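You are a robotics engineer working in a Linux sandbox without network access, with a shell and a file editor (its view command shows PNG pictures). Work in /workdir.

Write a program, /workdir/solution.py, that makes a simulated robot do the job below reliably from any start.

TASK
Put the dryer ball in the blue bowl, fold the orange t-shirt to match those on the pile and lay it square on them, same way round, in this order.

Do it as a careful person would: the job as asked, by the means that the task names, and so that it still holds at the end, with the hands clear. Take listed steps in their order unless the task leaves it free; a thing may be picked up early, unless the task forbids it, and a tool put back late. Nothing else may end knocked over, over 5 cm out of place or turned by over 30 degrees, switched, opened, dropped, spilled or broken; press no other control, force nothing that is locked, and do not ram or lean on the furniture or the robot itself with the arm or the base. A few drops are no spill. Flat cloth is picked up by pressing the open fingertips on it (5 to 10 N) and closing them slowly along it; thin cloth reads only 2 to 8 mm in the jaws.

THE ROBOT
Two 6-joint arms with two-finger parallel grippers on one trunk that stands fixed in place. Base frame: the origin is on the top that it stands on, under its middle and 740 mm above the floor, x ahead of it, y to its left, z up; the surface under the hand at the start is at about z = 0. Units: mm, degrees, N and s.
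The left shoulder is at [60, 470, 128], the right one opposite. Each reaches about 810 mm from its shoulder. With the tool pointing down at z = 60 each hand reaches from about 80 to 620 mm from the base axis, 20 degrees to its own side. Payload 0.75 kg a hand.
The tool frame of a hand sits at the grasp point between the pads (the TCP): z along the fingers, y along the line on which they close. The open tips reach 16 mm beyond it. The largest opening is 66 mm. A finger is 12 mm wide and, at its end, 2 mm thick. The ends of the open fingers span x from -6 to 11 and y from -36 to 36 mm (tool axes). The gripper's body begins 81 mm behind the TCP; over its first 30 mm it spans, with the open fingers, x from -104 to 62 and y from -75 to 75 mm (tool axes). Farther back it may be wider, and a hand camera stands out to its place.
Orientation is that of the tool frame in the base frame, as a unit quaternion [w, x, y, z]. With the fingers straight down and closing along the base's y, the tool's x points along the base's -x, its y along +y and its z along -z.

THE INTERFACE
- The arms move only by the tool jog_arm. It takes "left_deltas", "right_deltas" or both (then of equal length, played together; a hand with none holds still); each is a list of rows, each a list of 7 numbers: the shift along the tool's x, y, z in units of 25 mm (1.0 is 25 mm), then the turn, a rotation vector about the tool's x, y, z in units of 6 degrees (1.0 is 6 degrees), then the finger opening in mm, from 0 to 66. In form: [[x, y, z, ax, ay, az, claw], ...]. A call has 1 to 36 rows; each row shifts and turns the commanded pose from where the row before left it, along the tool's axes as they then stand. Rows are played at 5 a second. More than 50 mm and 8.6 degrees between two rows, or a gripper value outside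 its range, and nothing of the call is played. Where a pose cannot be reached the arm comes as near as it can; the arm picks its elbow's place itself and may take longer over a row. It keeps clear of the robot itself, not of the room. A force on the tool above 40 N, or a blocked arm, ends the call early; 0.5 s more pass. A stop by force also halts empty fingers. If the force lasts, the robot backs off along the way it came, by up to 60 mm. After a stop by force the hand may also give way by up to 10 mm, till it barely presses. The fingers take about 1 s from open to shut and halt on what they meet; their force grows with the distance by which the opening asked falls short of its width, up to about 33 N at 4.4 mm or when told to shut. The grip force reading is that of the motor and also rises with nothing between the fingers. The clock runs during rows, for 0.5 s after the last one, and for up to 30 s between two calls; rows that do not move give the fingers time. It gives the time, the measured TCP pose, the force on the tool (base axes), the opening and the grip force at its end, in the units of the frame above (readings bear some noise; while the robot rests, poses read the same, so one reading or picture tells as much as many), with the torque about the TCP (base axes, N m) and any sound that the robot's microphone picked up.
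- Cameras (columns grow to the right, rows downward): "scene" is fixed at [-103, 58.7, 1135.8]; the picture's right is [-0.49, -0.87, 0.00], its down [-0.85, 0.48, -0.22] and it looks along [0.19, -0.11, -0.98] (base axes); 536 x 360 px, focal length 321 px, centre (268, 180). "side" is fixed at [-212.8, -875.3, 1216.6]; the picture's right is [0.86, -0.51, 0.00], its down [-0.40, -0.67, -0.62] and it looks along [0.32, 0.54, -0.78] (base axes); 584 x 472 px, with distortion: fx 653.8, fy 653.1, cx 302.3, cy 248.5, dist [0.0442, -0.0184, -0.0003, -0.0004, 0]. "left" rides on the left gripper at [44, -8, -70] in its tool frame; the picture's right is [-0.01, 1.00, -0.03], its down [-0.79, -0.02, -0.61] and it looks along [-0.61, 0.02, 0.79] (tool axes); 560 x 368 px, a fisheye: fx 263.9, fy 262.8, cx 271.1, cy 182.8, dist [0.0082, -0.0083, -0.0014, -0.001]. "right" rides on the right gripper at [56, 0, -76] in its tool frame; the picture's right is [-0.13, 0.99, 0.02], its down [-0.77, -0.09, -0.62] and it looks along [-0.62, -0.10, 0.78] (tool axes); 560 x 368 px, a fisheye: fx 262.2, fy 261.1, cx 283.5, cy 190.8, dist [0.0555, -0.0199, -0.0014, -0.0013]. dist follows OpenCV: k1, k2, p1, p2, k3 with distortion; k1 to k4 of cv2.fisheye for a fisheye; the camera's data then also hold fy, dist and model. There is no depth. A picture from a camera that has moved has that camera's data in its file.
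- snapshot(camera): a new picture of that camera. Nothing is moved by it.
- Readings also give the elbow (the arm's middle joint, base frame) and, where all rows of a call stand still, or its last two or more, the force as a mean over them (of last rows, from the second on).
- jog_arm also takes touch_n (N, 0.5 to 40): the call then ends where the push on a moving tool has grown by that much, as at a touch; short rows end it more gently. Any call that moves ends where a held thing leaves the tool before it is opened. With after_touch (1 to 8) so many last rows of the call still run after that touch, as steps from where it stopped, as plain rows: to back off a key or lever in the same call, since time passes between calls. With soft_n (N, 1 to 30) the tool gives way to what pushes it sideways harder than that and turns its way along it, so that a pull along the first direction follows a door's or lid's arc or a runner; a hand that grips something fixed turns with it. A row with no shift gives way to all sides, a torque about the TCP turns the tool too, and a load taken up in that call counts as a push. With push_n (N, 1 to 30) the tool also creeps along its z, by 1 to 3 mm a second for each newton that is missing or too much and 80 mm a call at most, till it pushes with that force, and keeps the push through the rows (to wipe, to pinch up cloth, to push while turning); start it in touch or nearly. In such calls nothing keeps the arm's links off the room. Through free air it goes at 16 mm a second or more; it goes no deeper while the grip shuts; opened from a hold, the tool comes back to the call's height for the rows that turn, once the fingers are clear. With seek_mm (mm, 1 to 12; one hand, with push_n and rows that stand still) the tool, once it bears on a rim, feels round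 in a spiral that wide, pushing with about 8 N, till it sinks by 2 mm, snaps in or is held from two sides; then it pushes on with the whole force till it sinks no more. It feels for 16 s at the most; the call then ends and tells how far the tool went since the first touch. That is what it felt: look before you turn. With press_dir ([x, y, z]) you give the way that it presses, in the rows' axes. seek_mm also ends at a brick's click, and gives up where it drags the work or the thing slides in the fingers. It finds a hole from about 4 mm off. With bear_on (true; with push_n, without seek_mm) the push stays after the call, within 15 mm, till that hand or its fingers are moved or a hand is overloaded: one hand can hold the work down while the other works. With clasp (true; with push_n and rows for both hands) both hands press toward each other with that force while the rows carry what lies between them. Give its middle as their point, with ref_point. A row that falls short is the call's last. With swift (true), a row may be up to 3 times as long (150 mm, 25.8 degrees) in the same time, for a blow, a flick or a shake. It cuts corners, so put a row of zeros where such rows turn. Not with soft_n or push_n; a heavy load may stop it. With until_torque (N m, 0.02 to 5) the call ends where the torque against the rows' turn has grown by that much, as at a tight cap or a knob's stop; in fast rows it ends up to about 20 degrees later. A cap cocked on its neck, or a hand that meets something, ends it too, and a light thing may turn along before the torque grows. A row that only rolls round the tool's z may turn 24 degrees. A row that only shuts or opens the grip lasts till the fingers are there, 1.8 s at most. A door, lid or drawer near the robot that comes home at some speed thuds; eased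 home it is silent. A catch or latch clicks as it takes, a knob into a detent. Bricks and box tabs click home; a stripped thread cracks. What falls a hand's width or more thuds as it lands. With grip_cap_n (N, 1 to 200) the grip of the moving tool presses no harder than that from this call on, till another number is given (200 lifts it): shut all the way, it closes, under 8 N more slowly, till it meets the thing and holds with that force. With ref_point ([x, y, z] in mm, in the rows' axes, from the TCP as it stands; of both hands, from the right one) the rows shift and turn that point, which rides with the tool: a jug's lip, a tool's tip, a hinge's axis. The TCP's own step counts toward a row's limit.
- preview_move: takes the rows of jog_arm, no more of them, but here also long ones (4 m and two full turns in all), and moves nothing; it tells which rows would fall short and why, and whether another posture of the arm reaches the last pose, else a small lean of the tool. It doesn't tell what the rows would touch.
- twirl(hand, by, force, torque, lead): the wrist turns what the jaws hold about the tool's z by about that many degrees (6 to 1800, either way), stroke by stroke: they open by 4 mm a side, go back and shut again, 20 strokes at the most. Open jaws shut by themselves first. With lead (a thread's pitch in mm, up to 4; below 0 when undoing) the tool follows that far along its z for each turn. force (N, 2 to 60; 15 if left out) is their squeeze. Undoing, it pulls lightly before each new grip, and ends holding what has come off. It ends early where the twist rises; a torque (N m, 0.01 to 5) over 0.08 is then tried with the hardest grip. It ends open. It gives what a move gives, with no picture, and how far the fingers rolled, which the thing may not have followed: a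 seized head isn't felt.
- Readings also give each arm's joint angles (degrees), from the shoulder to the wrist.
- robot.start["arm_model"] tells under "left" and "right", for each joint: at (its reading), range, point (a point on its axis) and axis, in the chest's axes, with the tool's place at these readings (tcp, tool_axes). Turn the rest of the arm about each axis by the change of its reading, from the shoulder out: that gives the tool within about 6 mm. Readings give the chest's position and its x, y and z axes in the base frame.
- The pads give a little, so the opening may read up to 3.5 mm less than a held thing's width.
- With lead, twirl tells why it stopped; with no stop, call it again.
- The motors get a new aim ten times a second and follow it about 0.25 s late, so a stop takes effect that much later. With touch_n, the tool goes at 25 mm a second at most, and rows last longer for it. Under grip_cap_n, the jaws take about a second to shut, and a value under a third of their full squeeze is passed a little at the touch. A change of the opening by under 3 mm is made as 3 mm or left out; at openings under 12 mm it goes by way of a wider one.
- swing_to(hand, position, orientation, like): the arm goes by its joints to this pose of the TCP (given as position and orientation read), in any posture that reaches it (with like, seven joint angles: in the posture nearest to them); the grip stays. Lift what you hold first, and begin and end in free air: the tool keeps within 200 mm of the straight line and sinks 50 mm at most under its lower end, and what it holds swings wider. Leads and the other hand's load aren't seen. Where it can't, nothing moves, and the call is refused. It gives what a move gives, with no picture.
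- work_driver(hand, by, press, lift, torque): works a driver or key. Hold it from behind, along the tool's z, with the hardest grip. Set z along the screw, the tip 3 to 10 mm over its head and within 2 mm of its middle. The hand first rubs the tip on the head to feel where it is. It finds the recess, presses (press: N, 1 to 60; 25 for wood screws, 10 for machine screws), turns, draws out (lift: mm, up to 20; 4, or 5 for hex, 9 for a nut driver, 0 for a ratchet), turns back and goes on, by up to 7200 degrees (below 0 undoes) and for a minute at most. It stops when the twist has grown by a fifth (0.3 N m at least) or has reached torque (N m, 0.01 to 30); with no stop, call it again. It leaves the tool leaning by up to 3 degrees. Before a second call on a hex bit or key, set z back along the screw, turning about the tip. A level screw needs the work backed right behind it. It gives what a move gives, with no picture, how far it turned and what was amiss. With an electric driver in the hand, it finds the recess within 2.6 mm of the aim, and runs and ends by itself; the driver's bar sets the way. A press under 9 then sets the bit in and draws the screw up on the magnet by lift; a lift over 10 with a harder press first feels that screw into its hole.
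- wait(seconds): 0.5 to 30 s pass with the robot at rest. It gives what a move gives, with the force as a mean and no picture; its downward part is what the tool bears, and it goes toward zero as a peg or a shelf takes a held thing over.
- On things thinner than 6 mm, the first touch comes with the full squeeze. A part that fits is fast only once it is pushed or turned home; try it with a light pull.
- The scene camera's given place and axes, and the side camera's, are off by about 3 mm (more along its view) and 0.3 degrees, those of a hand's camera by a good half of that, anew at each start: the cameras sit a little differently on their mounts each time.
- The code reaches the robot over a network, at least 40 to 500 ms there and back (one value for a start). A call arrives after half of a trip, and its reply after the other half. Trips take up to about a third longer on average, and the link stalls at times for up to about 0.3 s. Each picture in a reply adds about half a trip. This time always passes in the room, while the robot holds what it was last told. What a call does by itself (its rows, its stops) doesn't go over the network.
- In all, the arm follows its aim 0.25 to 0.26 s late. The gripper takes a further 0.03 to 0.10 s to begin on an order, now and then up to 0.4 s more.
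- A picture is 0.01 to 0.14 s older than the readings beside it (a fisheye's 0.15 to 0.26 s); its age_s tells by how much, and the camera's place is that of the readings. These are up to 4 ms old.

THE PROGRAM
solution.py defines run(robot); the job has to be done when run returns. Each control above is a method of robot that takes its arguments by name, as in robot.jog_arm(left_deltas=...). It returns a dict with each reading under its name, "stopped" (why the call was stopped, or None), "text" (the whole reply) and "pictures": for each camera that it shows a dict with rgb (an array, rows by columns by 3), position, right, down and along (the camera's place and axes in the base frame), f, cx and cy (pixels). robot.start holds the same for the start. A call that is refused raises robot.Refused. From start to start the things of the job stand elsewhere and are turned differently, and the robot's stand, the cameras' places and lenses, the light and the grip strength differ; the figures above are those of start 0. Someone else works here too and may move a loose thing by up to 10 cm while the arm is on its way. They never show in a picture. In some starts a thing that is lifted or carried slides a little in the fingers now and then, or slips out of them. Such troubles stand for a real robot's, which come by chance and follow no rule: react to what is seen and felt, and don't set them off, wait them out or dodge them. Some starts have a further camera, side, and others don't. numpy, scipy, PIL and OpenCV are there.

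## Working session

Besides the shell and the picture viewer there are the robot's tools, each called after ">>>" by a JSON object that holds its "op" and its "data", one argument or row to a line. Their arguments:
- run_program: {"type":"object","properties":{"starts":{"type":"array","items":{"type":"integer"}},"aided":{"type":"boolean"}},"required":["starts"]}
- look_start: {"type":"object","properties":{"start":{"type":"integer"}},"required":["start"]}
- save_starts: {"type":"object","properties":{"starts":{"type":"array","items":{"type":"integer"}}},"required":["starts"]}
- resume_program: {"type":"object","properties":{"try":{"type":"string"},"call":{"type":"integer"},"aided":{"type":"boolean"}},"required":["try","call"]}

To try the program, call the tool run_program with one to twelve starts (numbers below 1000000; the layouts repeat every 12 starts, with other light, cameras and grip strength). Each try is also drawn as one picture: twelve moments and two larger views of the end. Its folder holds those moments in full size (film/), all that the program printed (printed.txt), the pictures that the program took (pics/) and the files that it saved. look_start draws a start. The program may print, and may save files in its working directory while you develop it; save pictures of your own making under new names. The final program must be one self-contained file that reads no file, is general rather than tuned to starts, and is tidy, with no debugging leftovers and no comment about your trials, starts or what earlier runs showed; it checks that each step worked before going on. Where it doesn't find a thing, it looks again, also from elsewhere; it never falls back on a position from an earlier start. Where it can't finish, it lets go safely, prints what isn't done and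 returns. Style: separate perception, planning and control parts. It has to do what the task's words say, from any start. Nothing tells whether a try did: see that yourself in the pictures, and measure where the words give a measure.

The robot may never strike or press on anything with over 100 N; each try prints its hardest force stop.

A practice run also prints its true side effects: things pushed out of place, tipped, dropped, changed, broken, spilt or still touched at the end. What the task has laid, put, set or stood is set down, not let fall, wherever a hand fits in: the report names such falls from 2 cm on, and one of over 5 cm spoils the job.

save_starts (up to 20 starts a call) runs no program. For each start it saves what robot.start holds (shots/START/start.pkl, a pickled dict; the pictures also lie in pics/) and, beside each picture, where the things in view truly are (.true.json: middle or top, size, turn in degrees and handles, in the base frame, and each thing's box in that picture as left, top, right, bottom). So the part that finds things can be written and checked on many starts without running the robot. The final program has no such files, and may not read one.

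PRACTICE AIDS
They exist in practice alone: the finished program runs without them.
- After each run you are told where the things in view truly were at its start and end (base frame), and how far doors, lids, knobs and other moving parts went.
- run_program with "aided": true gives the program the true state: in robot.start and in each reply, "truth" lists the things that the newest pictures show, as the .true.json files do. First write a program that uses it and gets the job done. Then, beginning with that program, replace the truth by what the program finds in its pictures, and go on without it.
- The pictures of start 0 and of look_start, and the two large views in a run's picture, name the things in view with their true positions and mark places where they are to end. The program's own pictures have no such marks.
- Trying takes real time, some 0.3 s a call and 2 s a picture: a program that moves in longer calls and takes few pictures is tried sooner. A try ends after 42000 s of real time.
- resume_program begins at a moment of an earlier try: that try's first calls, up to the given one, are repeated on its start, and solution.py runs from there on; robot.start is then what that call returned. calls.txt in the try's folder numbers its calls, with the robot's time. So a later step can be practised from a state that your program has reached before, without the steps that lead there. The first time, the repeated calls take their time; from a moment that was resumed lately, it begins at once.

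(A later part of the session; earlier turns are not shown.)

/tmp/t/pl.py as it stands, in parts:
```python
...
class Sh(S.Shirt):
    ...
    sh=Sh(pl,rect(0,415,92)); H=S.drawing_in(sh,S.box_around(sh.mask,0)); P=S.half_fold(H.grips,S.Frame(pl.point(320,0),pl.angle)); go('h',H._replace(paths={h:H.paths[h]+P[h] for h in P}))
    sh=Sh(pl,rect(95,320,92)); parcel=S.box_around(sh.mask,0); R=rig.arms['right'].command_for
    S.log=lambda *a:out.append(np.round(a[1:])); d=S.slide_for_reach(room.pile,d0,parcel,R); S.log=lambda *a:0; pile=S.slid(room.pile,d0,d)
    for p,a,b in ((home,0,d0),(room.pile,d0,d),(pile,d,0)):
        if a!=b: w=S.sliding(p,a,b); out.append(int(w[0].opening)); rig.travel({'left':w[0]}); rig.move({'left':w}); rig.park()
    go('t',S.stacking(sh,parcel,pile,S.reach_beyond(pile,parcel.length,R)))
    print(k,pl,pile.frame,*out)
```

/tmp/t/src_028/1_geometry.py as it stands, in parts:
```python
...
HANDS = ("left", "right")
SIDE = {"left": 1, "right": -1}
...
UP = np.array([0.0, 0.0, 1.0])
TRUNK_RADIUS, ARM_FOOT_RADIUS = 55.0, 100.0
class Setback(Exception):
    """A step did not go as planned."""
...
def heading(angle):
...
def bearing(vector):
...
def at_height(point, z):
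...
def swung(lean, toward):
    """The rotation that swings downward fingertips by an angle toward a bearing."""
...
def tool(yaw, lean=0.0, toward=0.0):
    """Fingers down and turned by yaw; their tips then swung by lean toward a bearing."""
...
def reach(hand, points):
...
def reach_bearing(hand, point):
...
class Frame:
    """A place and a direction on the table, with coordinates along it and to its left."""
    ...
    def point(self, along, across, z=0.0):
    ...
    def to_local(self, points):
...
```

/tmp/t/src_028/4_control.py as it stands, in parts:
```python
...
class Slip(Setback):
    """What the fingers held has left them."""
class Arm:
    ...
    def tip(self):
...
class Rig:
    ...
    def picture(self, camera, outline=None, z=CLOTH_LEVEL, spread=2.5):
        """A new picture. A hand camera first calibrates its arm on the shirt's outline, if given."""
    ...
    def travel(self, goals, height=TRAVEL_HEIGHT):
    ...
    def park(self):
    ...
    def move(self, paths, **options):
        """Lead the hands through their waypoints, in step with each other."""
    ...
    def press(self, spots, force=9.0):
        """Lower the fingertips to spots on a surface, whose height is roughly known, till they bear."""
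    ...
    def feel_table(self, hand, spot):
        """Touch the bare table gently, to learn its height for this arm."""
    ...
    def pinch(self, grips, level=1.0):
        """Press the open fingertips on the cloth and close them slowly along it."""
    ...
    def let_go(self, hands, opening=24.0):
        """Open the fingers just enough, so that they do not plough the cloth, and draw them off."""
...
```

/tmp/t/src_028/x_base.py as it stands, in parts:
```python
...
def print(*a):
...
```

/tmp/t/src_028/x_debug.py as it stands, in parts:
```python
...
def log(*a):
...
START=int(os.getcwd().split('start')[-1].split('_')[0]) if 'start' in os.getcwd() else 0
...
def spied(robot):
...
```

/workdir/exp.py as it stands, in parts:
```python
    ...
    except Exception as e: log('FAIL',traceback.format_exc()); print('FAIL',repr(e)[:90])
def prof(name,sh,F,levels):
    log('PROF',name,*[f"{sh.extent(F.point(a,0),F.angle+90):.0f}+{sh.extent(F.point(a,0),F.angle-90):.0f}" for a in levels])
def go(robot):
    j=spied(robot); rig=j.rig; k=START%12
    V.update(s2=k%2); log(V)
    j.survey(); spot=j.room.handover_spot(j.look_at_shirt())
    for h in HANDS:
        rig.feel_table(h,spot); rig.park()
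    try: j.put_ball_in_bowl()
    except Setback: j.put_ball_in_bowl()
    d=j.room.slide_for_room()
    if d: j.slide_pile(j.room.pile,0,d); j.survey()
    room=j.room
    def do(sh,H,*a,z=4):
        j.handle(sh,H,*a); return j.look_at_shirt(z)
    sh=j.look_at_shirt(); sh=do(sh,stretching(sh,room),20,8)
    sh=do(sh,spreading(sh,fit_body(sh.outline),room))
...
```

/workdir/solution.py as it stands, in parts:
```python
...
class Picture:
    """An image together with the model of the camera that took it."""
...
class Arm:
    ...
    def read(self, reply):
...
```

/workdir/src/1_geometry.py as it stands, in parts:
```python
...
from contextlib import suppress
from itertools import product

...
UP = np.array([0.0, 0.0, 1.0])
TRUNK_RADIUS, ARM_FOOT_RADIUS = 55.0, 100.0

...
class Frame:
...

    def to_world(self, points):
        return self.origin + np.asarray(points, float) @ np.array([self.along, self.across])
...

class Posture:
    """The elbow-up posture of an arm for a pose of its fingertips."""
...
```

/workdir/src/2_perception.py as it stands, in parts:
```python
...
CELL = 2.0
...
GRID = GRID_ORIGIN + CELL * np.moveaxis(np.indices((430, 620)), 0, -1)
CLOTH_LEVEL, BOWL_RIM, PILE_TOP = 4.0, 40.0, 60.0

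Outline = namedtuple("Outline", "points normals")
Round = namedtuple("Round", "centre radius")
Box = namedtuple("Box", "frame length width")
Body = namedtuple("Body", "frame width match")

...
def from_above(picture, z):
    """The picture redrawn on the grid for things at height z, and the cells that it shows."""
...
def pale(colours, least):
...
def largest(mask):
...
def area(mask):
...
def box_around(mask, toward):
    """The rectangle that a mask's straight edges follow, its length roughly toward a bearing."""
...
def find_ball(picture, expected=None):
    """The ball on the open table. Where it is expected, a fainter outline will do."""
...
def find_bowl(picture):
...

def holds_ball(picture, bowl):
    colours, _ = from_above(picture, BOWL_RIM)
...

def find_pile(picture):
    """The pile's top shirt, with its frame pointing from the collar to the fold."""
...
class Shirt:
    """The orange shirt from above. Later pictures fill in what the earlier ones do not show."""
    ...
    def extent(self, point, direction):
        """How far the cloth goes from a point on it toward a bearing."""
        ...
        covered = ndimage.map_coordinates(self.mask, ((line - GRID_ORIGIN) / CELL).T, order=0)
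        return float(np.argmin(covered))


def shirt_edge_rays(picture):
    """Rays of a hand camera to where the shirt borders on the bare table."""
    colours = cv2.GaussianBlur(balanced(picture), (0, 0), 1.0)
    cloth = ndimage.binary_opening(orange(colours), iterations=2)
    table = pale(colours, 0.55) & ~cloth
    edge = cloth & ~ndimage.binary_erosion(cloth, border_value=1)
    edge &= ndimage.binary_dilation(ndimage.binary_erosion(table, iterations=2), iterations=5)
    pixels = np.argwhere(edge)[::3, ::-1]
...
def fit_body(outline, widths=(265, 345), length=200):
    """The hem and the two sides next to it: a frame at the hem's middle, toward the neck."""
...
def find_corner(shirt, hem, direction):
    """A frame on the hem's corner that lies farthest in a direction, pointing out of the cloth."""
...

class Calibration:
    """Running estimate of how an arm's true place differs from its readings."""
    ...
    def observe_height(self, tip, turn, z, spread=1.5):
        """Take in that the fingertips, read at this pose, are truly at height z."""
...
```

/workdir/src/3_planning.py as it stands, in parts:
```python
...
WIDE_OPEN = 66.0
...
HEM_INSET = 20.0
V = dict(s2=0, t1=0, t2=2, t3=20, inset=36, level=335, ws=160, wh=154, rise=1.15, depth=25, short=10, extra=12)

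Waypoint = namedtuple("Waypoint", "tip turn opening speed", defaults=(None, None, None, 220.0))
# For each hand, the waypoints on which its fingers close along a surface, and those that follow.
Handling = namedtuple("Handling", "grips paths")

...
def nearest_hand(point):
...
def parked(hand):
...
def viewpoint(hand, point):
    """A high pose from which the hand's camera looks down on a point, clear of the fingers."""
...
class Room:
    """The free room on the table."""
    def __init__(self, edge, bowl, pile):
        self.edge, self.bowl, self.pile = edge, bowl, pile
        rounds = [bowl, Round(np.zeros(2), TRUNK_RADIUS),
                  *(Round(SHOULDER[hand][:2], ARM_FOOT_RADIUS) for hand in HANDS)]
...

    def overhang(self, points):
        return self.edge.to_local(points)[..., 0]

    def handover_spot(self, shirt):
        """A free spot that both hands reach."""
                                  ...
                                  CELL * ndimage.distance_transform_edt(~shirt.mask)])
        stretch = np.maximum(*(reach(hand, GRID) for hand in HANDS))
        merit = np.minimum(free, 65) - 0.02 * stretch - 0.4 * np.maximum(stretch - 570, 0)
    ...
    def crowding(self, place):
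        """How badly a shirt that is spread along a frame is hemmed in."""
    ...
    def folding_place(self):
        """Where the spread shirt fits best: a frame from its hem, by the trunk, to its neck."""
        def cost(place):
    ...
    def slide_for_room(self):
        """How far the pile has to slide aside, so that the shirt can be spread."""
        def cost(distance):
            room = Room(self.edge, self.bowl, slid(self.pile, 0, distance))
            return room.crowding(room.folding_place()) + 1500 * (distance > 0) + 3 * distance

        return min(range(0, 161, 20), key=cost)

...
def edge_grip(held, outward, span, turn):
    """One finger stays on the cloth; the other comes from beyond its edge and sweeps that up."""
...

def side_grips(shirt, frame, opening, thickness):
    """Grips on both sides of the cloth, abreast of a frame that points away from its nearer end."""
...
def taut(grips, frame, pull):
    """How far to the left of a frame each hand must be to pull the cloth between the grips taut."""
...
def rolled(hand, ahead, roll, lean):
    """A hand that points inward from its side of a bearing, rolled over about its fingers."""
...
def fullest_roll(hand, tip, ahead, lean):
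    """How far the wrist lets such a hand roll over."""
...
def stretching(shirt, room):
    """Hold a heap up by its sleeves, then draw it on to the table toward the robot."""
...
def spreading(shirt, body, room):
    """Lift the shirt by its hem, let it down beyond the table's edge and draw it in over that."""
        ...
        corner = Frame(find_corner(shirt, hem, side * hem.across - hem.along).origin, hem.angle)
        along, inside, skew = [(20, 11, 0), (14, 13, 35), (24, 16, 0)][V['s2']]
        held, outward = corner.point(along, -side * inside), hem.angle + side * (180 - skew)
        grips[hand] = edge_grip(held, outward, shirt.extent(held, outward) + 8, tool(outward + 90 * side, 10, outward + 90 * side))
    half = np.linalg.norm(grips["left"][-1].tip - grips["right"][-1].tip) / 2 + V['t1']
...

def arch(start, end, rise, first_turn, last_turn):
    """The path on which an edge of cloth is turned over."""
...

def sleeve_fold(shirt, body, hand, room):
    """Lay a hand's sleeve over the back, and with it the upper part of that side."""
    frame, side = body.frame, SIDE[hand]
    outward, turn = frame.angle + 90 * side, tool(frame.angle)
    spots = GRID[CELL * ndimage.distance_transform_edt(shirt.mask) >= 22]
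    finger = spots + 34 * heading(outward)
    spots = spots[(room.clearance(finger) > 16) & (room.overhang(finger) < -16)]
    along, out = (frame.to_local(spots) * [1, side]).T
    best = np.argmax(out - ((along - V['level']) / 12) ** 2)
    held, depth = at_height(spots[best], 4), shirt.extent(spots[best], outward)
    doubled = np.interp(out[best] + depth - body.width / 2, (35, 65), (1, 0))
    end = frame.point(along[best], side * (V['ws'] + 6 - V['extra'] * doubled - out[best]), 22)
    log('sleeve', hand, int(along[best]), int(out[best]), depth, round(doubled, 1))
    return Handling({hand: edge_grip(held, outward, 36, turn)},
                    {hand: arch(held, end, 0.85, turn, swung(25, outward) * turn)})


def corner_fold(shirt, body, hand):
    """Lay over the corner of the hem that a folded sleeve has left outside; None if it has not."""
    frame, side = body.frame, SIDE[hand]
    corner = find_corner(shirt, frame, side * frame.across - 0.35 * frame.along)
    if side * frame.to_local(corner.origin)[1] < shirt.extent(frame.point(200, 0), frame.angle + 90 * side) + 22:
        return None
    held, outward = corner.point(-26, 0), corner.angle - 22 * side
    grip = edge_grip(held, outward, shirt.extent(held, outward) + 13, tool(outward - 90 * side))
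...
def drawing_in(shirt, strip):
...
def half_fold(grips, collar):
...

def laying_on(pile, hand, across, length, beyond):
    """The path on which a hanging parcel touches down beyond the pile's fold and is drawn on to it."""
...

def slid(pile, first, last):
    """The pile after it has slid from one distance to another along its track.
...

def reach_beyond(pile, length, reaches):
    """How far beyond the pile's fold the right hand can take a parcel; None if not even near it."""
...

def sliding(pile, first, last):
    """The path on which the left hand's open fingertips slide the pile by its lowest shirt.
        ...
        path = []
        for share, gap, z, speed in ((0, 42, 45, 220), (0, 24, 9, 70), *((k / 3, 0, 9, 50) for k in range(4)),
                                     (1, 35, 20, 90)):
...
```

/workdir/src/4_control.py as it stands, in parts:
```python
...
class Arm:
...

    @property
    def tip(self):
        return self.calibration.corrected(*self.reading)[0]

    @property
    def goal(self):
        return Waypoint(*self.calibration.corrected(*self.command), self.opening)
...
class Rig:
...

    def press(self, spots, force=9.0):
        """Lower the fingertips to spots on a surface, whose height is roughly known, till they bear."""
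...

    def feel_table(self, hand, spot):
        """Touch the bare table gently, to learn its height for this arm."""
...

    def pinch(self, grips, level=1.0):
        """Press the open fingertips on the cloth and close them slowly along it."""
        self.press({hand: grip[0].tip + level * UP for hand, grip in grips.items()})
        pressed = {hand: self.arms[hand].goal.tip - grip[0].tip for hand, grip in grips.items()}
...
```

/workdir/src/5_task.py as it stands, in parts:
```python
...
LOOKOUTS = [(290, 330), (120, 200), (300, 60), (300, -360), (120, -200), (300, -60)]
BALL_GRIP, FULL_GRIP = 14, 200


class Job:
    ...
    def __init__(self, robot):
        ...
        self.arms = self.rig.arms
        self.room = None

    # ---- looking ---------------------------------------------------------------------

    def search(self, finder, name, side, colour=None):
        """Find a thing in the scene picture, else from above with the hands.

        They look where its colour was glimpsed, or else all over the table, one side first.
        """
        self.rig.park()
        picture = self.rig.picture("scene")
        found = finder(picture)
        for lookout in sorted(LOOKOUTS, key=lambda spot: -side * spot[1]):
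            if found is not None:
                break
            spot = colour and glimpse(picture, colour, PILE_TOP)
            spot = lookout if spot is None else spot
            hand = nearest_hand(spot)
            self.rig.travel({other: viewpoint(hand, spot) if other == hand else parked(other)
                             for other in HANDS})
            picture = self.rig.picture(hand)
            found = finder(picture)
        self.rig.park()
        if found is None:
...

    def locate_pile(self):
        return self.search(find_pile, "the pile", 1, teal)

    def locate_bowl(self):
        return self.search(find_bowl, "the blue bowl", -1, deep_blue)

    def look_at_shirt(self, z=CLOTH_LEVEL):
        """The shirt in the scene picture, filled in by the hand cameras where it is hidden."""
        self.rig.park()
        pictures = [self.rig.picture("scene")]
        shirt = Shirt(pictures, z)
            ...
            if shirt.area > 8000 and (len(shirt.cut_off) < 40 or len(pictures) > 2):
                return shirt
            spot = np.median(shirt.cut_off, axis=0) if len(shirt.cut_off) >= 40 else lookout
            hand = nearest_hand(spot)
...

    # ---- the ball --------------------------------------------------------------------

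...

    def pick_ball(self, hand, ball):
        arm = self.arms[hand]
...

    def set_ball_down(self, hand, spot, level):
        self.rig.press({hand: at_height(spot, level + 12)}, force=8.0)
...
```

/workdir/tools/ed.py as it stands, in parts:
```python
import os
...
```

View /workdir/v/a.png

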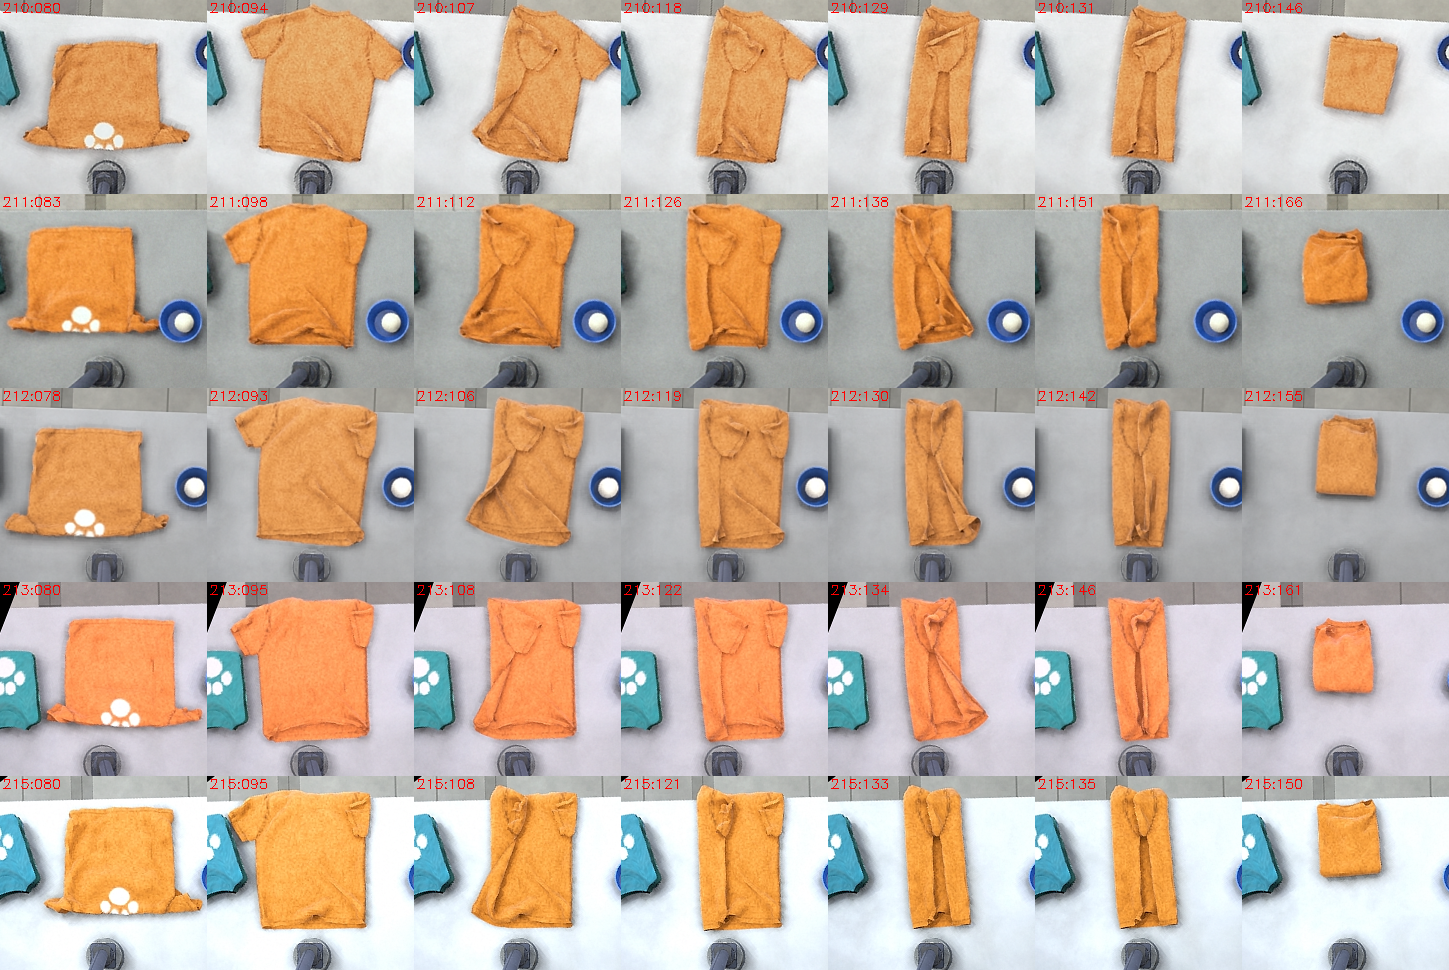

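```bash
cd /workdir; cp -r src /tmp/t/src_031; cp exp.py /tmp/t/exp_031.py
python - <<'E'
import sys; sys.path.insert(0,'tools')
from ed import *
# ---------------- geometry
sub('g','TRUNK_RADIUS, ARM_FOOT_RADIUS = 55.0, 100.0','TRUNK_RADIUS = 55.0')
sub('g','''class Posture:''','''class Round(namedtuple("Round", "centre radius")):
    def distance(self, points):
        return np.linalg.norm(np.asarray(points)[..., :2] - self.centre, axis=-1) - self.radius


class Box(namedtuple("Box", "frame length width")):
    def distance(self, points):
        beyond = np.abs(self.frame.to_local(points)) - [self.length / 2, self.width / 2]
        return np.linalg.norm(np.maximum(beyond, 0), axis=-1) + np.minimum(beyond.max(axis=-1), 0)

    def corners(self):
        return self.frame.to_world(np.array(list(product((-0.5, 0.5), repeat=2))) * self[1:])


ARM_FEET = [Box(Frame((5, 470 * side), 0), 320, 220) for side in SIDE.values()]


class Posture:''')
sub('g','''    def to_world(self, points):''','''    def moved(self, along, across=0.0, turn=0.0):
        return Frame(self.point(along, across), self.angle + turn)

    def to_world(self, points):''')
# ---------------- perception
sub('q','''Round = namedtuple("Round", "centre radius")
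Box = namedtuple("Box", "frame length width")
''','')
sub('q','CLOTH_LEVEL, BOWL_RIM, PILE_TOP = 4.0, 40.0, 60.0','CLOTH_LEVEL, PARCEL_LEVEL, BOWL_RIM, PILE_TOP = 4.0, 14.0, 40.0, 60.0')
sub('q','''def shirt_edge_rays(picture):''','''def has_moved(picture, colour, z, mask):
    """Whether a thing's colour shows well outside the cells that it covered."""
    colours, seen = from_above(picture, z)
    distance = CELL * ndimage.distance_transform_edt(~mask)
    patch = largest(ndimage.binary_opening(colour(colours * (distance < 110)[..., None]) & seen))
    return area(patch & (distance > 12)) > 1000


def shirt_edge_rays(picture):''')
sub('q','''        return float(np.argmin(covered))
''','''        return float(np.argmin(covered))

    def half_width(self, frame, along, side):
        return self.extent(frame.point(along, 0), frame.angle + 90 * side)

    def bounds(self, frame):
        """The lowest and the highest coordinates of the cloth in a frame."""
        points = frame.to_local(self.outline.points)
        return points.min(axis=0), points.max(axis=0)
''')
# ---------------- planning
between('p','V = dict','\n\nWaypoint','V = dict(t1=0, t2=2, t3=20, level=335, ws=160, wh=154, rise=1.15, depth=25, short=35, extra=12, ease=0)')
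between('p','''        rounds = [bowl,''','    def overhang','''        self.things = [bowl, Box(pile.frame, pile.length + 16, pile.width + 16),
                       Round(np.zeros(2), TRUNK_RADIUS), *ARM_FEET]

    def with_pile(self, pile):
        return Room(self.edge, self.bowl, pile)

    def clearance(self, points):
        """The distance to the nearest thing that stands on the table; negative inside it."""
        return np.min([thing.distance(points) for thing in self.things], axis=0)

''')
between('p','    def handover_spot','        stretch =','''    def free_spot(self, shirt, *others):
        """A bare spot that both hands reach."""
        free = np.minimum.reduce([self.clearance(GRID), -self.overhang(GRID) - 20, GRID[..., 0] - 60,
                                  CELL * ndimage.distance_transform_edt(~shirt.mask),
                                  *(thing.distance(GRID) for thing in others)])
''')
sub('p','''            room = Room(self.edge, self.bowl, slid(self.pile, 0, distance))
            return room.crowding(room.folding_place()) + 1500 * (distance > 0) + 3 * distance
''','''            room = self.with_pile(slid(self.pile, 0, distance))
            if distance and room.pile.distance(ARM_FEET[0].corners()).min() < 20:
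                return np.inf
            return room.crowding(room.folding_place()) + 1500 * (distance > 0) + 3 * distance
''')
sub('p','''        return min(range(0, 161, 20), key=cost)''','''        return min(takewhile(lambda distance: cost(distance) < np.inf, range(0, 161, 20)), key=cost)''')
sub('g','from itertools import product','from itertools import product, takewhile')
sub('p','''def side_grips(''','''def deepened(grip, effort):
    """A grip for another try, in which the finger that comes from beyond the edge is kept lower."""
    sweep = grip[-1].tip - grip[0].tip
    if np.linalg.norm(sweep) < 1:
        return grip
    tilt = swung(min(6 * effort, 14), bearing(sweep))
    return [step._replace(turn=tilt * step.turn) for step in grip]


def side_grips(''')
sub('p','''        along, inside, skew = [(20, 11, 0), (14, 13, 35), (24, 16, 0)][V['s2']]
        held, outward = corner.point(along, -side * inside), hem.angle + side * (180 - skew)
''','''        held, outward = corner.point(14, -13 * side), hem.angle + 145 * side
''')
between('p','def sleeve_fold','def corner_fold','''def sleeve_fold(shirt, body, hand, room):
    """Lay a hand's sleeve over the back, and with it the upper part of that side."""
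    frame, side = body.frame, SIDE[hand]
    spots = GRID[CELL * ndimage.distance_transform_edt(shirt.mask) >= 22]
    along, out = (frame.to_local(spots) * [1, side]).T
    skews, merits = (0, 15, 30, 45), []
    for skew in skews:
        outward = heading(frame.angle + side * (90 - skew))
        fits = (room.overhang(spots + 34 * outward) < -16) & np.all(
            [room.clearance(spots + distance * outward) > 19 for distance in (0, 28, 53)], axis=0)
        merits.append(np.where(fits, out - ((along - V['level']) / 12) ** 2 - 0.3 * skew, -np.inf))
    row, best = np.unravel_index(np.argmax(merits), np.shape(merits))
    held, skew = at_height(spots[best], 4), side * skews[row]
    outward = frame.angle + 90 * side
    doubled = np.interp(out[best] + shirt.extent(held, outward) - body.width / 2, (35, 65), (1, 0))
    end = frame.point(along[best], side * (V['ws'] + 6 - V['extra'] * doubled - out[best]), 22)
    grip = deepened(edge_grip(held, outward - skew, 36, tool(frame.angle - skew)), doubled)
    log('sleeve', hand, int(along[best]), int(out[best]), skew, round(doubled, 1))
    last_turn = swung(25, outward) * tool(frame.angle + skew)
    return Handling({hand: grip}, {hand: arch(held, end, 0.85, grip[0].turn, last_turn)})


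''')
between('p','def laying_on','def slid(','''def lifting(shirt, parcel, hang):
    """Lift the parcel, which lies face down, near its collar end till it stands on its fold."""
    held = parcel.frame.moved(hang - parcel.length / 2)
    grips = side_grips(shirt, held.moved(0, turn=180), 38, 9)
    return Handling(grips, {
        hand: [Waypoint(held.point(-back * hang, across, up * hang), rolled(hand, held.angle, roll, lean), speed=140)
               for back, up, roll, lean in ((0.2, 0.55, 45, 45), (0.7, 1, 85, 55))]
        for hand, across in taut(grips, held, V['t3']).items()})


def laying_on(fold, hand, hang, beyond):
    """The path on which a hanging parcel is laid on the pile, somewhat beyond the place for its fold."""
    end = fold.point(-hang, 0, PILE_TOP + 18)
    lean = np.interp(reach(hand, end), (100, 250), (0, 38))
    roll = fullest_roll(hand, end, fold.angle, lean) - 90
    path = [Waypoint(fold.point(beyond - 90, 0, PILE_TOP + hang + 30),
                     rolled(hand, fold.angle, 90 + 0.8 * roll, 55), speed=100)]
    for back, up in ((0, 1.06), (0.3, 0.76), (0.66, 0.44), (0.88, 0.2), (1, 0.12)):
        turn = rolled(hand, fold.angle, 90 + max(back, 0.8) * roll, 55 + back * (lean - 55))
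        path.append(Waypoint(fold.point(beyond - back * hang, 0, PILE_TOP + 4 + up * hang), turn, speed=110))
    return path


def stacking(holds, parcel, hang, pile, beyond):
    """Carry the lifted parcel over to the pile and lay it down face up."""
    fold, paths = pile.frame.moved(parcel.length / 2), {}
    half = np.linalg.norm(holds["left"].tip - holds["right"].tip) / 2
    for hand, hold in holds.items():
        paths[hand] = [hold._replace(tip=at_height(hold.tip, PILE_TOP + hang + 30)),
                       *laying_on(fold.moved(0, half * SIDE[hand]), hand, hang, beyond)]
    return paths


def squaring(holds, shirt, parcel, pile, beyond):
    """Draw each side of the laid parcel back by as much as its fold is seen to stand out."""
    excess = np.array([shirt.extent(pile.frame.point(60, 50 * SIDE[hand]), pile.frame.angle)
                       for hand in HANDS]) + 60 - parcel.length / 2
    log('excess', excess, beyond)
    if np.abs(excess - beyond).max() > 35:
        excess = np.full(2, beyond)
    pulls = excess.mean() + np.clip(1.3 * (excess - excess.mean()), -10, 10)
    return {hand: [Waypoint(at_height(holds[hand].tip[:2] - max(pull, 0) * pile.frame.along, PILE_TOP + 18), speed=50)]
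            for hand, pull in zip(HANDS, pulls)}


''')
between('p','def reach_beyond','def sliding','''def reach_beyond(pile, parcel, hang, reaches):
    """How far beyond its place on the pile the right hand can take the parcel."""
    fold = pile.frame.moved(parcel.length / 2, -60)
    return next((beyond for beyond in range(40, -1, -2)
                 if all(reaches(step.tip + [4, 4, 0], step.turn)
                        for step in laying_on(fold, "right", hang, beyond)[:3])), -1)


def slide_for_reach(pile, distance, parcel, hang, reaches):
    """Where on its track the right hand reaches the pile, with room left beside the parcel."""
    grip = parcel.frame.point(hang - parcel.length / 2, parcel.width / 2)
    for goal in np.arange(distance, -181, -5):
        moved = slid(pile, distance, goal)
        beyond = reach_beyond(moved, parcel, hang, reaches)
        if beyond >= (24 if goal == distance else 36) or (beyond >= 0 and moved.distance(grip) < 55):
            log('slide', goal, beyond, moved.distance(grip))
            return goal
    raise Setback("the pile is too far from the right hand")


''')
sub('p','''((0, 42, 45, 220), (0, 24, 9, 70), *((k / 3, 0, 9, 50) for k in range(4)),''','''((0, 42, 45, 220), (0, 24, 12, 70), *((k / 3, 0, 12, 50) for k in range(4)),''')
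# ---------------- control
sub('c','''    @property
    def lag(self):''','''    @property
    def holds(self):
        return self.opening < 1 and self.width > 0.7

    @property
    def lag(self):''')
between('c','    def feel_table','    def pinch','''    def feel_table(self, hand, spot, turn):
        """Touch the bare table gently, to learn its height for this arm."""
        arm = self.arms[hand]
        self.travel({hand: Waypoint(at_height(spot, 26), turn, 14.0)})
        idle = arm.force[2]
        lowest = turn.apply(list(product((-6, 6), (-9, 9), [0])))[:, 2].min()
        for z in np.arange(14.0 - lowest, -40.0, -min(4.0, 8 / arm.stiffness)):
            self.move({hand: [Waypoint(at_height(spot, z), speed=50)]})
            if arm.force[2] > idle + 6:
                log('felt', arm.tip[2], -lowest)
                return arm.calibration.observe_height(*arm.reading, -lowest)
        raise Setback("the table was not felt")

''')
sub('c','''    def pinch(self, grips, level=1.0):''','''    def pinch(self, grips, force):''')
sub('c','''grip[0].tip + level * UP for hand, grip in grips.items()})''','''grip[0].tip + UP for hand, grip in grips.items()}, force)''')
sub('c','def press(self, spots, force=9.0):','def press(self, spots, force):')
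# ---------------- job
sub('t','''        self.room = None
''','''        self.room = None
        self.pile_shift = 0.0
        self.stacked = False

    def persist(self, step, tries):
        """Try a step till it works. After each setback the hands set down what they hold."""
        for remaining in reversed(range(tries)):
            try:
                return step()
            except Setback as setback:
                log('SETBACK', setback)
                self.free_hands()
                if not remaining:
                    raise

    def free_hands(self):
        holding = [hand for hand, arm in self.arms.items() if arm.holds]
        if holding and self.arms[holding[0]].width > 30:
            self.move_ball_to(holding[0], self.room.free_spot(Shirt([self.rig.picture("scene")])))
        elif holding:
            self.lay(setting_down({hand: self.arms[hand].goal for hand in holding}, self.room))
        self.rig.park()
''')
between('t','    def locate_pile','    def locate_bowl','''    def locate_pile(self):
        if self.stacked:
            top = box_around(self.look_at_shirt(PILE_TOP + PARCEL_LEVEL).mask, self.room.pile.frame.angle)
            return self.room.pile._replace(frame=top.frame)
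        return self.search(find_pile, "the pile", 1, teal)

    def locate_ball(self, expected=None):
        return self.search(lambda picture: find_ball(picture, expected), "the dryer ball", 1)

''')
between('t','    # ---- the ball','    def pick_ball','''    def get_bearings(self):
        self.survey()
        spot = self.room.free_spot(self.look_at_shirt(), self.locate_ball())
        for hand in HANDS:
            self.rig.feel_table(hand, spot, tool(reach_bearing(hand, spot)))
            self.rig.park()

    # ---- the ball --------------------------------------------------------------------

    def put_ball_in_bowl(self):
        bowl, ball = self.locate_bowl(), self.locate_ball()
        hand, nearest = nearest_hand(bowl.centre), nearest_hand(ball.centre)
        if hand != nearest and reach(hand, ball.centre) > 540:
            spot = self.room.free_spot(self.look_at_shirt())
            self.pick_ball(nearest, ball)
            self.move_ball_to(nearest, spot)
            ball = self.locate_ball(spot)
        self.pick_ball(hand, ball)
        self.carry_ball(hand, bowl.centre + BESIDE_BOWL)
        bowl = find_bowl(self.rig.picture("scene")) or bowl
        self.move_ball_to(hand, bowl.centre)
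        if not self.search(ball_in_bowl, "the blue bowl", -1, deep_blue):
            raise Setback("the dryer ball did not end up in the bowl")

''')
between('t','    def set_ball_down',None,'''    def move_ball_to(self, hand, spot):
        arm = self.arms[hand]
        self.carry_ball(hand, spot)
        self.rig.press({hand: at_height(spot, 13)}, force=8.0)
        if arm.tip[2] > 36:
            raise Setback("the dryer ball met something on its way down")
        self.rig.move({hand: [Waypoint(opening=WIDE_OPEN)] * 2}, grip_cap_n=FULL_GRIP)
        self.rig.move({hand: [Waypoint(arm.goal.tip + 60 * UP, speed=80)]})

    # ---- handling cloth --------------------------------------------------------------

    def take(self, plan, z=CLOTH_LEVEL, spread=2.5):
        """Look at the shirt, plan a handling and pinch the cloth for it, till every hand holds some."""
        for effort in range(5):
            shirt = self.look_at_shirt(min(z, PARCEL_LEVEL))
            handling = plan(shirt)
            grips = {hand: deepened(grip, effort) for hand, grip in handling.grips.items()}
            self.rig.travel({hand: grip[0]._replace(tip=grip[0].tip + (z + 36) * UP)
                             for hand, grip in grips.items()})
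            if has_moved(self.rig.picture("scene"), orange, min(z, PARCEL_LEVEL), shirt.mask):
                log('MOVED')
                continue
            for hand in grips:
                self.rig.picture(hand, shirt.outline, z, spread)
            self.rig.pinch(grips, 9.0 + effort)
            if all(self.arms[hand].holds for hand in grips):
                return handling
            log('MISS')
            self.rig.let_go(grips)
        raise Setback("the fingers did not catch the cloth")

    def carry(self, paths):
        self.rig.move(paths)
        if not all(self.arms[hand].holds for hand in paths):
            raise Slip("the cloth slipped out of the fingers")
        return {hand: path[-1] for hand, path in paths.items()}

    def lay(self, paths):
        self.rig.move(paths)
        self.rig.picture("side")
        self.rig.let_go(paths)

    def handle(self, plan, *sight):
        self.lay(self.take(plan, *sight).paths)

    # ---- folding ---------------------------------------------------------------------

    def spread_shirt(self):
        """Bring the shirt to lie flat and face down, with its hem toward the robot."""
        for _ in range(7):
            shirt = self.look_at_shirt()
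            body = fit_body(shirt.outline)
            log('spread?', body, shirt.area, area(shirt.printed), body and shirt.bounds(body.frame))
            if body is None or body.match < 0.6:
                self.handle(lambda heap: stretching(heap, self.room), 20, 8)
            elif not lies_spread(shirt, body):
                self.handle(lambda cloth: spreading(cloth, fit_body(cloth.outline) or body, self.room))
            else:
                return body
        raise Setback("the t-shirt could not be spread out")

    def fold_side(self, body, hand):
        for _ in range(5):
            shirt = self.look_at_shirt()
            if shirt.half_width(body.frame, 320, SIDE[hand]) > 135:
                self.handle(lambda cloth: sleeve_fold(cloth, body, hand, self.room))
            elif flares(shirt, body, SIDE[hand]):
                self.handle(lambda cloth: corner_fold(cloth, body, hand), 5, 4)
            else:
                return
        raise Setback(f"the t-shirt's {hand} side did not stay folded")

    def fold_in_half(self, body):
        """Lay the hem over toward the collar. Gives the parcel and how far from its fold to hold it."""
        handling = self.take(lambda strip: drawing_in(strip, box_around(strip.mask, body.frame.angle)), 6, 4)
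        frame = box_around(self.shirt.mask, body.frame.angle).frame
        self.carry(handling.paths)
        _, (collar, _) = Shirt([self.rig.picture("scene")]).bounds(frame)
        paths = half_fold(handling.grips, frame.moved(collar))
        self.lay(paths)
        parcel = box_around(self.look_at_shirt(PARCEL_LEVEL).mask, frame.angle)
        hem = np.mean([path[-1].tip for path in paths.values()], axis=0)
        hang = parcel.frame.to_local(hem)[0] + parcel.length / 2
        log('parcel', parcel, 'hang', hang, 'collar', frame.point(collar, 0))
        if not (190 < parcel.length < 270 and 150 < parcel.width < 215):
            raise Setback("the folded t-shirt does not have the size of those on the pile")
        return parcel, hang

    # ---- the pile --------------------------------------------------------------------

    def slide_pile(self, goal):
        pile = self.room.pile
        first, *rest = sliding(pile, self.pile_shift, goal)
        self.rig.travel({"left": first}, 130)
        self.rig.feel_table("left", first.tip, first.turn)
        self.rig.move({"left": [first, *rest]})
        self.rig.travel({"left": parked("left")}, 140)
        self.room = self.room.with_pile(self.locate_pile())
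        self.pile_shift += pile.frame.to_local(self.room.pile.frame.origin)[1]
        log('shift', self.pile_shift, goal)

    def make_room(self):
        self.survey()
        distance = self.room.slide_for_room()
        if distance:
            self.slide_pile(self.pile_shift + distance)

    def bring_pile_in_reach(self, parcel, hang):
        self.room = self.room.with_pile(self.locate_pile())
        reaches = self.arms["right"].command_for
        for _ in range(4):
            goal = slide_for_reach(self.room.pile, self.pile_shift, parcel, hang, reaches)
            if goal == self.pile_shift:
                return reach_beyond(self.room.pile, parcel, hang, reaches)
            self.slide_pile(goal)
        raise Setback("the pile could not be brought within reach")

    def put_pile_back(self):
        for _ in range(3):
            if abs(self.pile_shift) < 18:
                return
            self.slide_pile(0)
        raise Setback("the pile did not slide back")

    def lift_parcel(self, parcel, hang):
        """Lift the parcel with all its layers; if the lower half stays behind, lay it back and try anew."""
        for inset in (0, 8, 16):
            handling = self.take(lambda cloth: lifting(cloth, box_around(cloth.mask, parcel.frame.angle),
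                                                       hang - inset), PARCEL_LEVEL, 4)
            holds = self.carry(handling.paths)
            _, (end, _) = Shirt([self.rig.picture("scene")], PARCEL_LEVEL).bounds(parcel.frame)
            log('lifted', parcel.length / 2 - end)
            if end < parcel.length / 2 - 12:
                return holds, hang - inset
            self.lay({hand: [path[0], handling.grips[hand][-1]._replace(tip=handling.grips[hand][-1].tip + 14 * UP, speed=100)]
                      for hand, path in handling.paths.items()})
        raise Setback("the folded t-shirt could not be lifted whole")

    def stack(self, parcel, hang):
        beyond = self.persist(lambda: self.bring_pile_in_reach(parcel, hang), 3)
        holds, hang = self.lift_parcel(parcel, hang)
        pile = self.room.pile
        holds = self.carry(stacking(holds, parcel, hang, pile, beyond))
        laid = Shirt([self.rig.picture("scene")], PILE_TOP + PARCEL_LEVEL)
        self.rig.move(squaring(holds, laid, parcel, pile, beyond))
        if V['ease']:
            self.rig.picture("scene")
            with suppress(Slip):
                self.rig.move({hand: [Waypoint()] * 4 for hand in HANDS}, grip_cap_n=V['ease'])
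        self.lay({hand: [Waypoint()] for hand in HANDS})
        self.stacked = True

    def fold_and_stack(self):
        self.make_room()
        body = self.spread_shirt()
        for hand in HANDS:
            self.fold_side(body, hand)
        self.stack(*self.fold_in_half(body))
''')
sub('t','''                return shirt
''','''                self.shirt = shirt
                return shirt
''')
sub('t','BALL_GRIP, FULL_GRIP = 14, 200','BALL_GRIP, FULL_GRIP = 14, 200\nBESIDE_BOWL = np.array([85.0, -40.0])')
between('q','def holds_ball','def find_pile','''def ball_in_bowl(picture):
    """Whether the bowl holds the ball; None if the picture does not show the bowl."""
    bowl = find_bowl(picture)
    if bowl is None:
        return None
    inside = pale(from_above(picture, BOWL_RIM)[0], 0.7) & (bowl.distance(GRID) < -6)
    return area(ndimage.binary_opening(inside, iterations=3)) > 800


''')
sub('q','''class Calibration:''','''def lies_spread(shirt, body):
    """Whether the shirt lies flat and face down, at full length, with its hem toward the robot."""
    _, (length, _) = shirt.bounds(body.frame)
    return (body.match > 0.78 and body.width > 290 and length > 385 and abs(body.frame.angle) < 15
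            and area(shirt.printed) < 800)


def flares(shirt, body, side):
    """Whether the hem's corner lies outside the fold on one side of the shirt."""
    frame = body.frame
    corner = find_corner(shirt, frame, side * frame.across - 0.35 * frame.along)
    return side * frame.to_local(corner.origin)[1] > shirt.half_width(frame, 200, side) + 22


class Calibration:''')
sub('p','''    """Lay over the corner of the hem that a folded sleeve has left outside; None if it has not."""''','''    """Lay over the corner of the hem that a folded sleeve has left outside."""''')
between('p','    if side * frame.to_local(corner.origin)[1] <','    held, outward = corner.point(-26','')
sub('p','''def arch(''','''def setting_down(holds, room):
    """Lay cloth that the hands are left with down the length of the folding place."""
    if max(hold.tip[2] for hold in holds.values()) < 50:
        return {hand: [hold] for hand, hold in holds.items()}
    place = room.folding_place()
    middle = np.mean([hold.tip for hold in holds.values()], axis=0)
    height = max(middle[2], 300)
    return {hand: [Waypoint(at_height(hold.tip, height))]
            + [Waypoint(place.point(along, 0, z) + at_height(hold.tip - middle, 0))
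               for along, z in ((380, height), (300, 120), (150, 20))]
            for hand, hold in holds.items()}


def arch(''')
open('exp.py','w').write('''def prof(name,sh,F,levels):
    log('PROF',name,*[f"{sh.extent(F.point(a,0),F.angle+90):.0f}+{sh.extent(F.point(a,0),F.angle-90):.0f}" for a in levels])
def go(robot):
    j=spied(robot); rig=j.rig; k=START%12
    V.update(short=(28,40)[k%2],ease=(0,2)[k//2%2]); log(V)
    j.persist(j.get_bearings,2); j.persist(j.put_ball_in_bowl,5)
    j.make_room(); b=j.spread_shirt()
    for h in HANDS: j.fold_side(b,h)
    prof('strip',j.shirt,b.frame,(25,110,200,280,340))
    parcel,hang=j.fold_in_half(b); prof(f'parcel L{parcel.length:.0f} h{hang:.0f}',j.shirt,parcel.frame,(-85,-20,55))
    j.stack(parcel,hang); pile=j.room.pile; rig.park(); rig.picture('side'); rig.picture('scene')
    rig.travel({'left':viewpoint('left',pile.frame.origin)}); rig.picture('left'); sh=j.look_at_shirt(78)
    f=box_around(sh.mask,pile.frame.angle); lo,hi=sh.bounds(pile.frame)
    prof(f'final L{f.length:.0f} W{f.width:.0f} a{f.frame.angle-pile.frame.angle:.0f} {np.int_(lo)}{np.int_(hi)}',sh,pile.frame,(-10,-65))
    j.put_pile_back()
''')
E
./mk
```

```text
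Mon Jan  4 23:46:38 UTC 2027
```

```bash
cd /workdir; python - <<'E'
s=open('/tmp/t/pl.py').read()
s=s.replace("sh=Sh(pl,rect(95,320,92))","sh=Sh(pl,rect(115,345,90)); hang=165")
s=s.replace("S.slide_for_reach(room.pile,d0,parcel,R)","S.slide_for_reach(room.pile,d0,parcel,hang,R)")
s=s.replace("    go('t',S.stacking(sh,parcel,pile,S.reach_beyond(pile,parcel.length,R)))","""    H=S.lifting(sh,parcel,hang); by=S.reach_beyond(pile,parcel,hang,R); P=S.stacking({h:p[-1] for h,p in H.paths.items()},parcel,hang,pile,by)
    Q=S.squaring({h:p[-1] for h,p in P.items()},Sh(pile.frame,rect(-80,150,90)),parcel,pile,by)
    go('t',H._replace(paths={h:H.paths[h]+P[h]+Q[h] for h in P}))""")
open('/tmp/t/pl.py','w').write(s)
E
python /tmp/t/pl.py
cat > /tmp/t/s.py <<'E'
import sys; sys.path[:0]=['/workdir','/workdir/tools']
from st import *
import solution as S
S.log=lambda *a:0
def ev(p):
    sh=S.Shirt([S.Picture(p)]); b=S.fit_body(sh.outline)
    return 'None' if b is None else f"{b.match:.2f}/{b.width:.0f}/{sh.bounds(b.frame)[1][0]:.0f}/{S.area(sh.printed):.0f}/{b.frame.angle:.0f}/{sh.area/1000:.0f}{'*' if S.lies_spread(sh,b) else ''}"
print('heap',*[ev(start(k)['pictures']['scene']) for k in range(24)])
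for r in ('014','031'):
  for i in (0,1):
    print(r,i,*[ev(load(scenes(d)[i])) for d in dirs(r) if len(scenes(d))>i])
E
cd tools; python /tmp/t/s.py
```

```text
0 F([82.  0.],-1.0) F([324.2 294.1],-16.2) crowd 0 d0=0 s2[10,10][26,26] f[0,0][18,0] f[0,0][0,16] c[0,0][34,0] c[0,0][0,35] h[13,13][41,41] [-90.  40. 102.] 66 66 t[13,13][37,43]
1 F([82. -4.],-4.0) F([292.6 258.1],-0.7) crowd 2 d0=0 s2[10,10][26,26] f[0,0][21,0] f[0,0][0,14] c[0,0][35,0] c[0,0][0,34] h[14,13][41,41] [-35.  38. 103.] 66 66 t[13,13][33,37]
2 F([82. -4.],1.0) F([297.4 293.2],-9.4) crowd 0 d0=0 s2[10,10][26,26] f[0,0][17,0] f[0,0][0,18] c[0,0][34,0] c[0,0][0,34] h[13,13][41,41] [-65.  40. 100.] 66 66 t[13,13][31,41]
3 F([ 82. -40.],-7.0) F([240.3 224.9],11.3) crowd 547 d0=0 s2[10,10][26,26] f[0,0][29,0] f[0,0][0,15] c[0,0][25,0] c[0,0][0,35] h[13,13][40,41] [-30.  40. 142.] 16 66 t[13,13][30,38]
4 F([82. 12.],1.0) F([281.4 297.1],-7.7) crowd 1189 d0=0 s2[10,10][26,26] f[0,0][16,0] f[0,0][0,20] c[0,0][34,0] c[0,0][0,34] h[13,13][41,41] [-35.  40.  89.] 66 66 t[13,13][26,41]
5 F([ 82. -12.],-3.0) F([304.2 293.2],-9.8) crowd 7 d0=0 s2[10,10][26,26] f[0,0][22,0] f[0,0][0,14] c[0,0][33,0] c[0,0][0,34] h[13,14][41,41] [-20.  40. 128.] 66 66 t[13,13][33,41]
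6 F([82.  0.],-2.0) F([316.8 263.5],-6.1) crowd 0 d0=0 s2[10,10][26,26] f[0,0][19,0] f[0,0][0,16] c[0,0][34,0] c[0,0][0,34] h[13,13][41,41] [-95.  40.  89.] 66 66 t[13,13][37,37]
7 F([82. 32.],-4.0) F([318.8 285.5],-9.1) crowd 7 d0=0 s2[10,10][26,26] f[0,0][17,0] f[0,0][0,17] c[0,0][35,0] c[0,0][0,27] h[14,13][41,41] [-100.   36.   85.] 66 66 t[13,13][37,39]
8 F([82.  0.],-1.0) F([293.  314.1],-16.3) crowd 0 d0=0 s2[10,10][26,26] f[0,0][18,0] f[0,0][0,16] c[0,0][34,0] c[0,0][0,35] h[13,13][41,41] [-80.  40. 115.] 66 66 t[13,13][30,47]
9 F([ 82. -16.],0.0) F([204. 274.],2.0) crowd 9 d0=0 s2[10,10][26,26] f[0,0][20,0] f[0,0][0,16] c[0,0][33,0] c[0,0][0,34] h[13,14][41,41] [  0.  40. 123.] t[13,13][14,37]
10 F([82. -8.],-3.0) F([279.1 307.2],-11.9) crowd 1 d0=0 s2[10,10][26,26] f[0,0][21,0] f[0,0][0,14] c[0,0][35,0] c[0,0][0,34] h[13,14][41,41] [-10.  40. 132.] 66 66 t[13,13][26,43]
11 F([82. -8.],-1.0) F([281.6 236.9],3.5) crowd 8 d0=0 s2[10,10][26,26] f[0,0][19,0] f[0,0][0,16] c[0,0][34,0] c[0,0][0,35] h[13,13][41,41] [-60.  40.  76.] 57 66 t[13,13][34,38]
12 F([ 82. -40.],-3.0) F([227.8 212.9],16.0) crowd 11186 d0=100 s2[10,10][26,26] f[0,0][25,0] f[0,0][0,14] c[0,0][25,0] c[0,0][0,34] h[13,14][41,41] [ 55.  36. 120.] 66 13 16 t[13,13][31,37]
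heap None None None None None None None None None None None None None None None None None None None None None None None None
014 0 0.87/314/309/2324/-180/102 0.87/316/309/0/179/99 0.84/312/309/0/-180/97 0.89/308/311/2152/178/90 0.82/306/307/2140/-178/98 0.85/315/302/1900/178/99 0.80/305/308/2044/-180/99 0.87/312/309/2068/-178/96 0.84/312/315/2132/179/101 0.86/316/315/2276/179/100 0.83/313/305/1956/177/98
014 1 0.92/320/436/0/-1/142* 0.90/323/425/0/-4/144* 0.90/318/408/0/-1/139* 0.86/314/440/0/2/143* 0.88/316/443/0/-3/146* 0.91/306/420/0/-7/133* 0.87/312/439/0/-5/145* 0.90/310/418/0/1/132* 0.84/315/432/0/2/147* 0.92/305/404/0/-1/132* 0.87/308/421/0/-6/141*
031 0 0.88/316/312/2392/-179/101 0.92/319/314/0/-180/101 0.84/311/308/2080/-180/100 0.88/305/316/2156/176/91 0.82/308/305/2116/-178/99 0.86/316/307/1876/177/101 0.80/305/308/2060/-179/99 0.86/313/309/1984/-179/96 0.85/314/313/2096/178/102 0.88/315/311/2124/179/100 0.85/310/308/2008/179/100 0.87/313/308/2096/-179/98
031 1 0.93/312/427/0/2/135* 0.94/323/389/0/-5/134* 0.90/314/433/0/-1/141* 0.92/312/417/0/-3/140* 0.89/306/436/0/-2/144* 0.94/312/413/0/-3/136* 0.86/309/438/0/-8/144* 0.94/308/409/0/-1/132* 0.85/306/421/0/-3/135* 0.91/310/415/0/3/135* 0.33/268/323/0/139/53 0.91/312/402/0/1/132*
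```

```bash
cd /workdir; python - <<'E'
import sys; sys.path.insert(0,'tools')
from ed import *
between('q','    _, (length, _) = shirt.bounds(body.frame)','\n\ndef flares','''    flat = body.match > 0.78 and shirt.area > 1.2 * body.width**2
    return flat and abs(body.frame.angle) < 15 and area(shirt.printed) < 800
''')
E
./mk
```

```text
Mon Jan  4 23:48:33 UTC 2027
```

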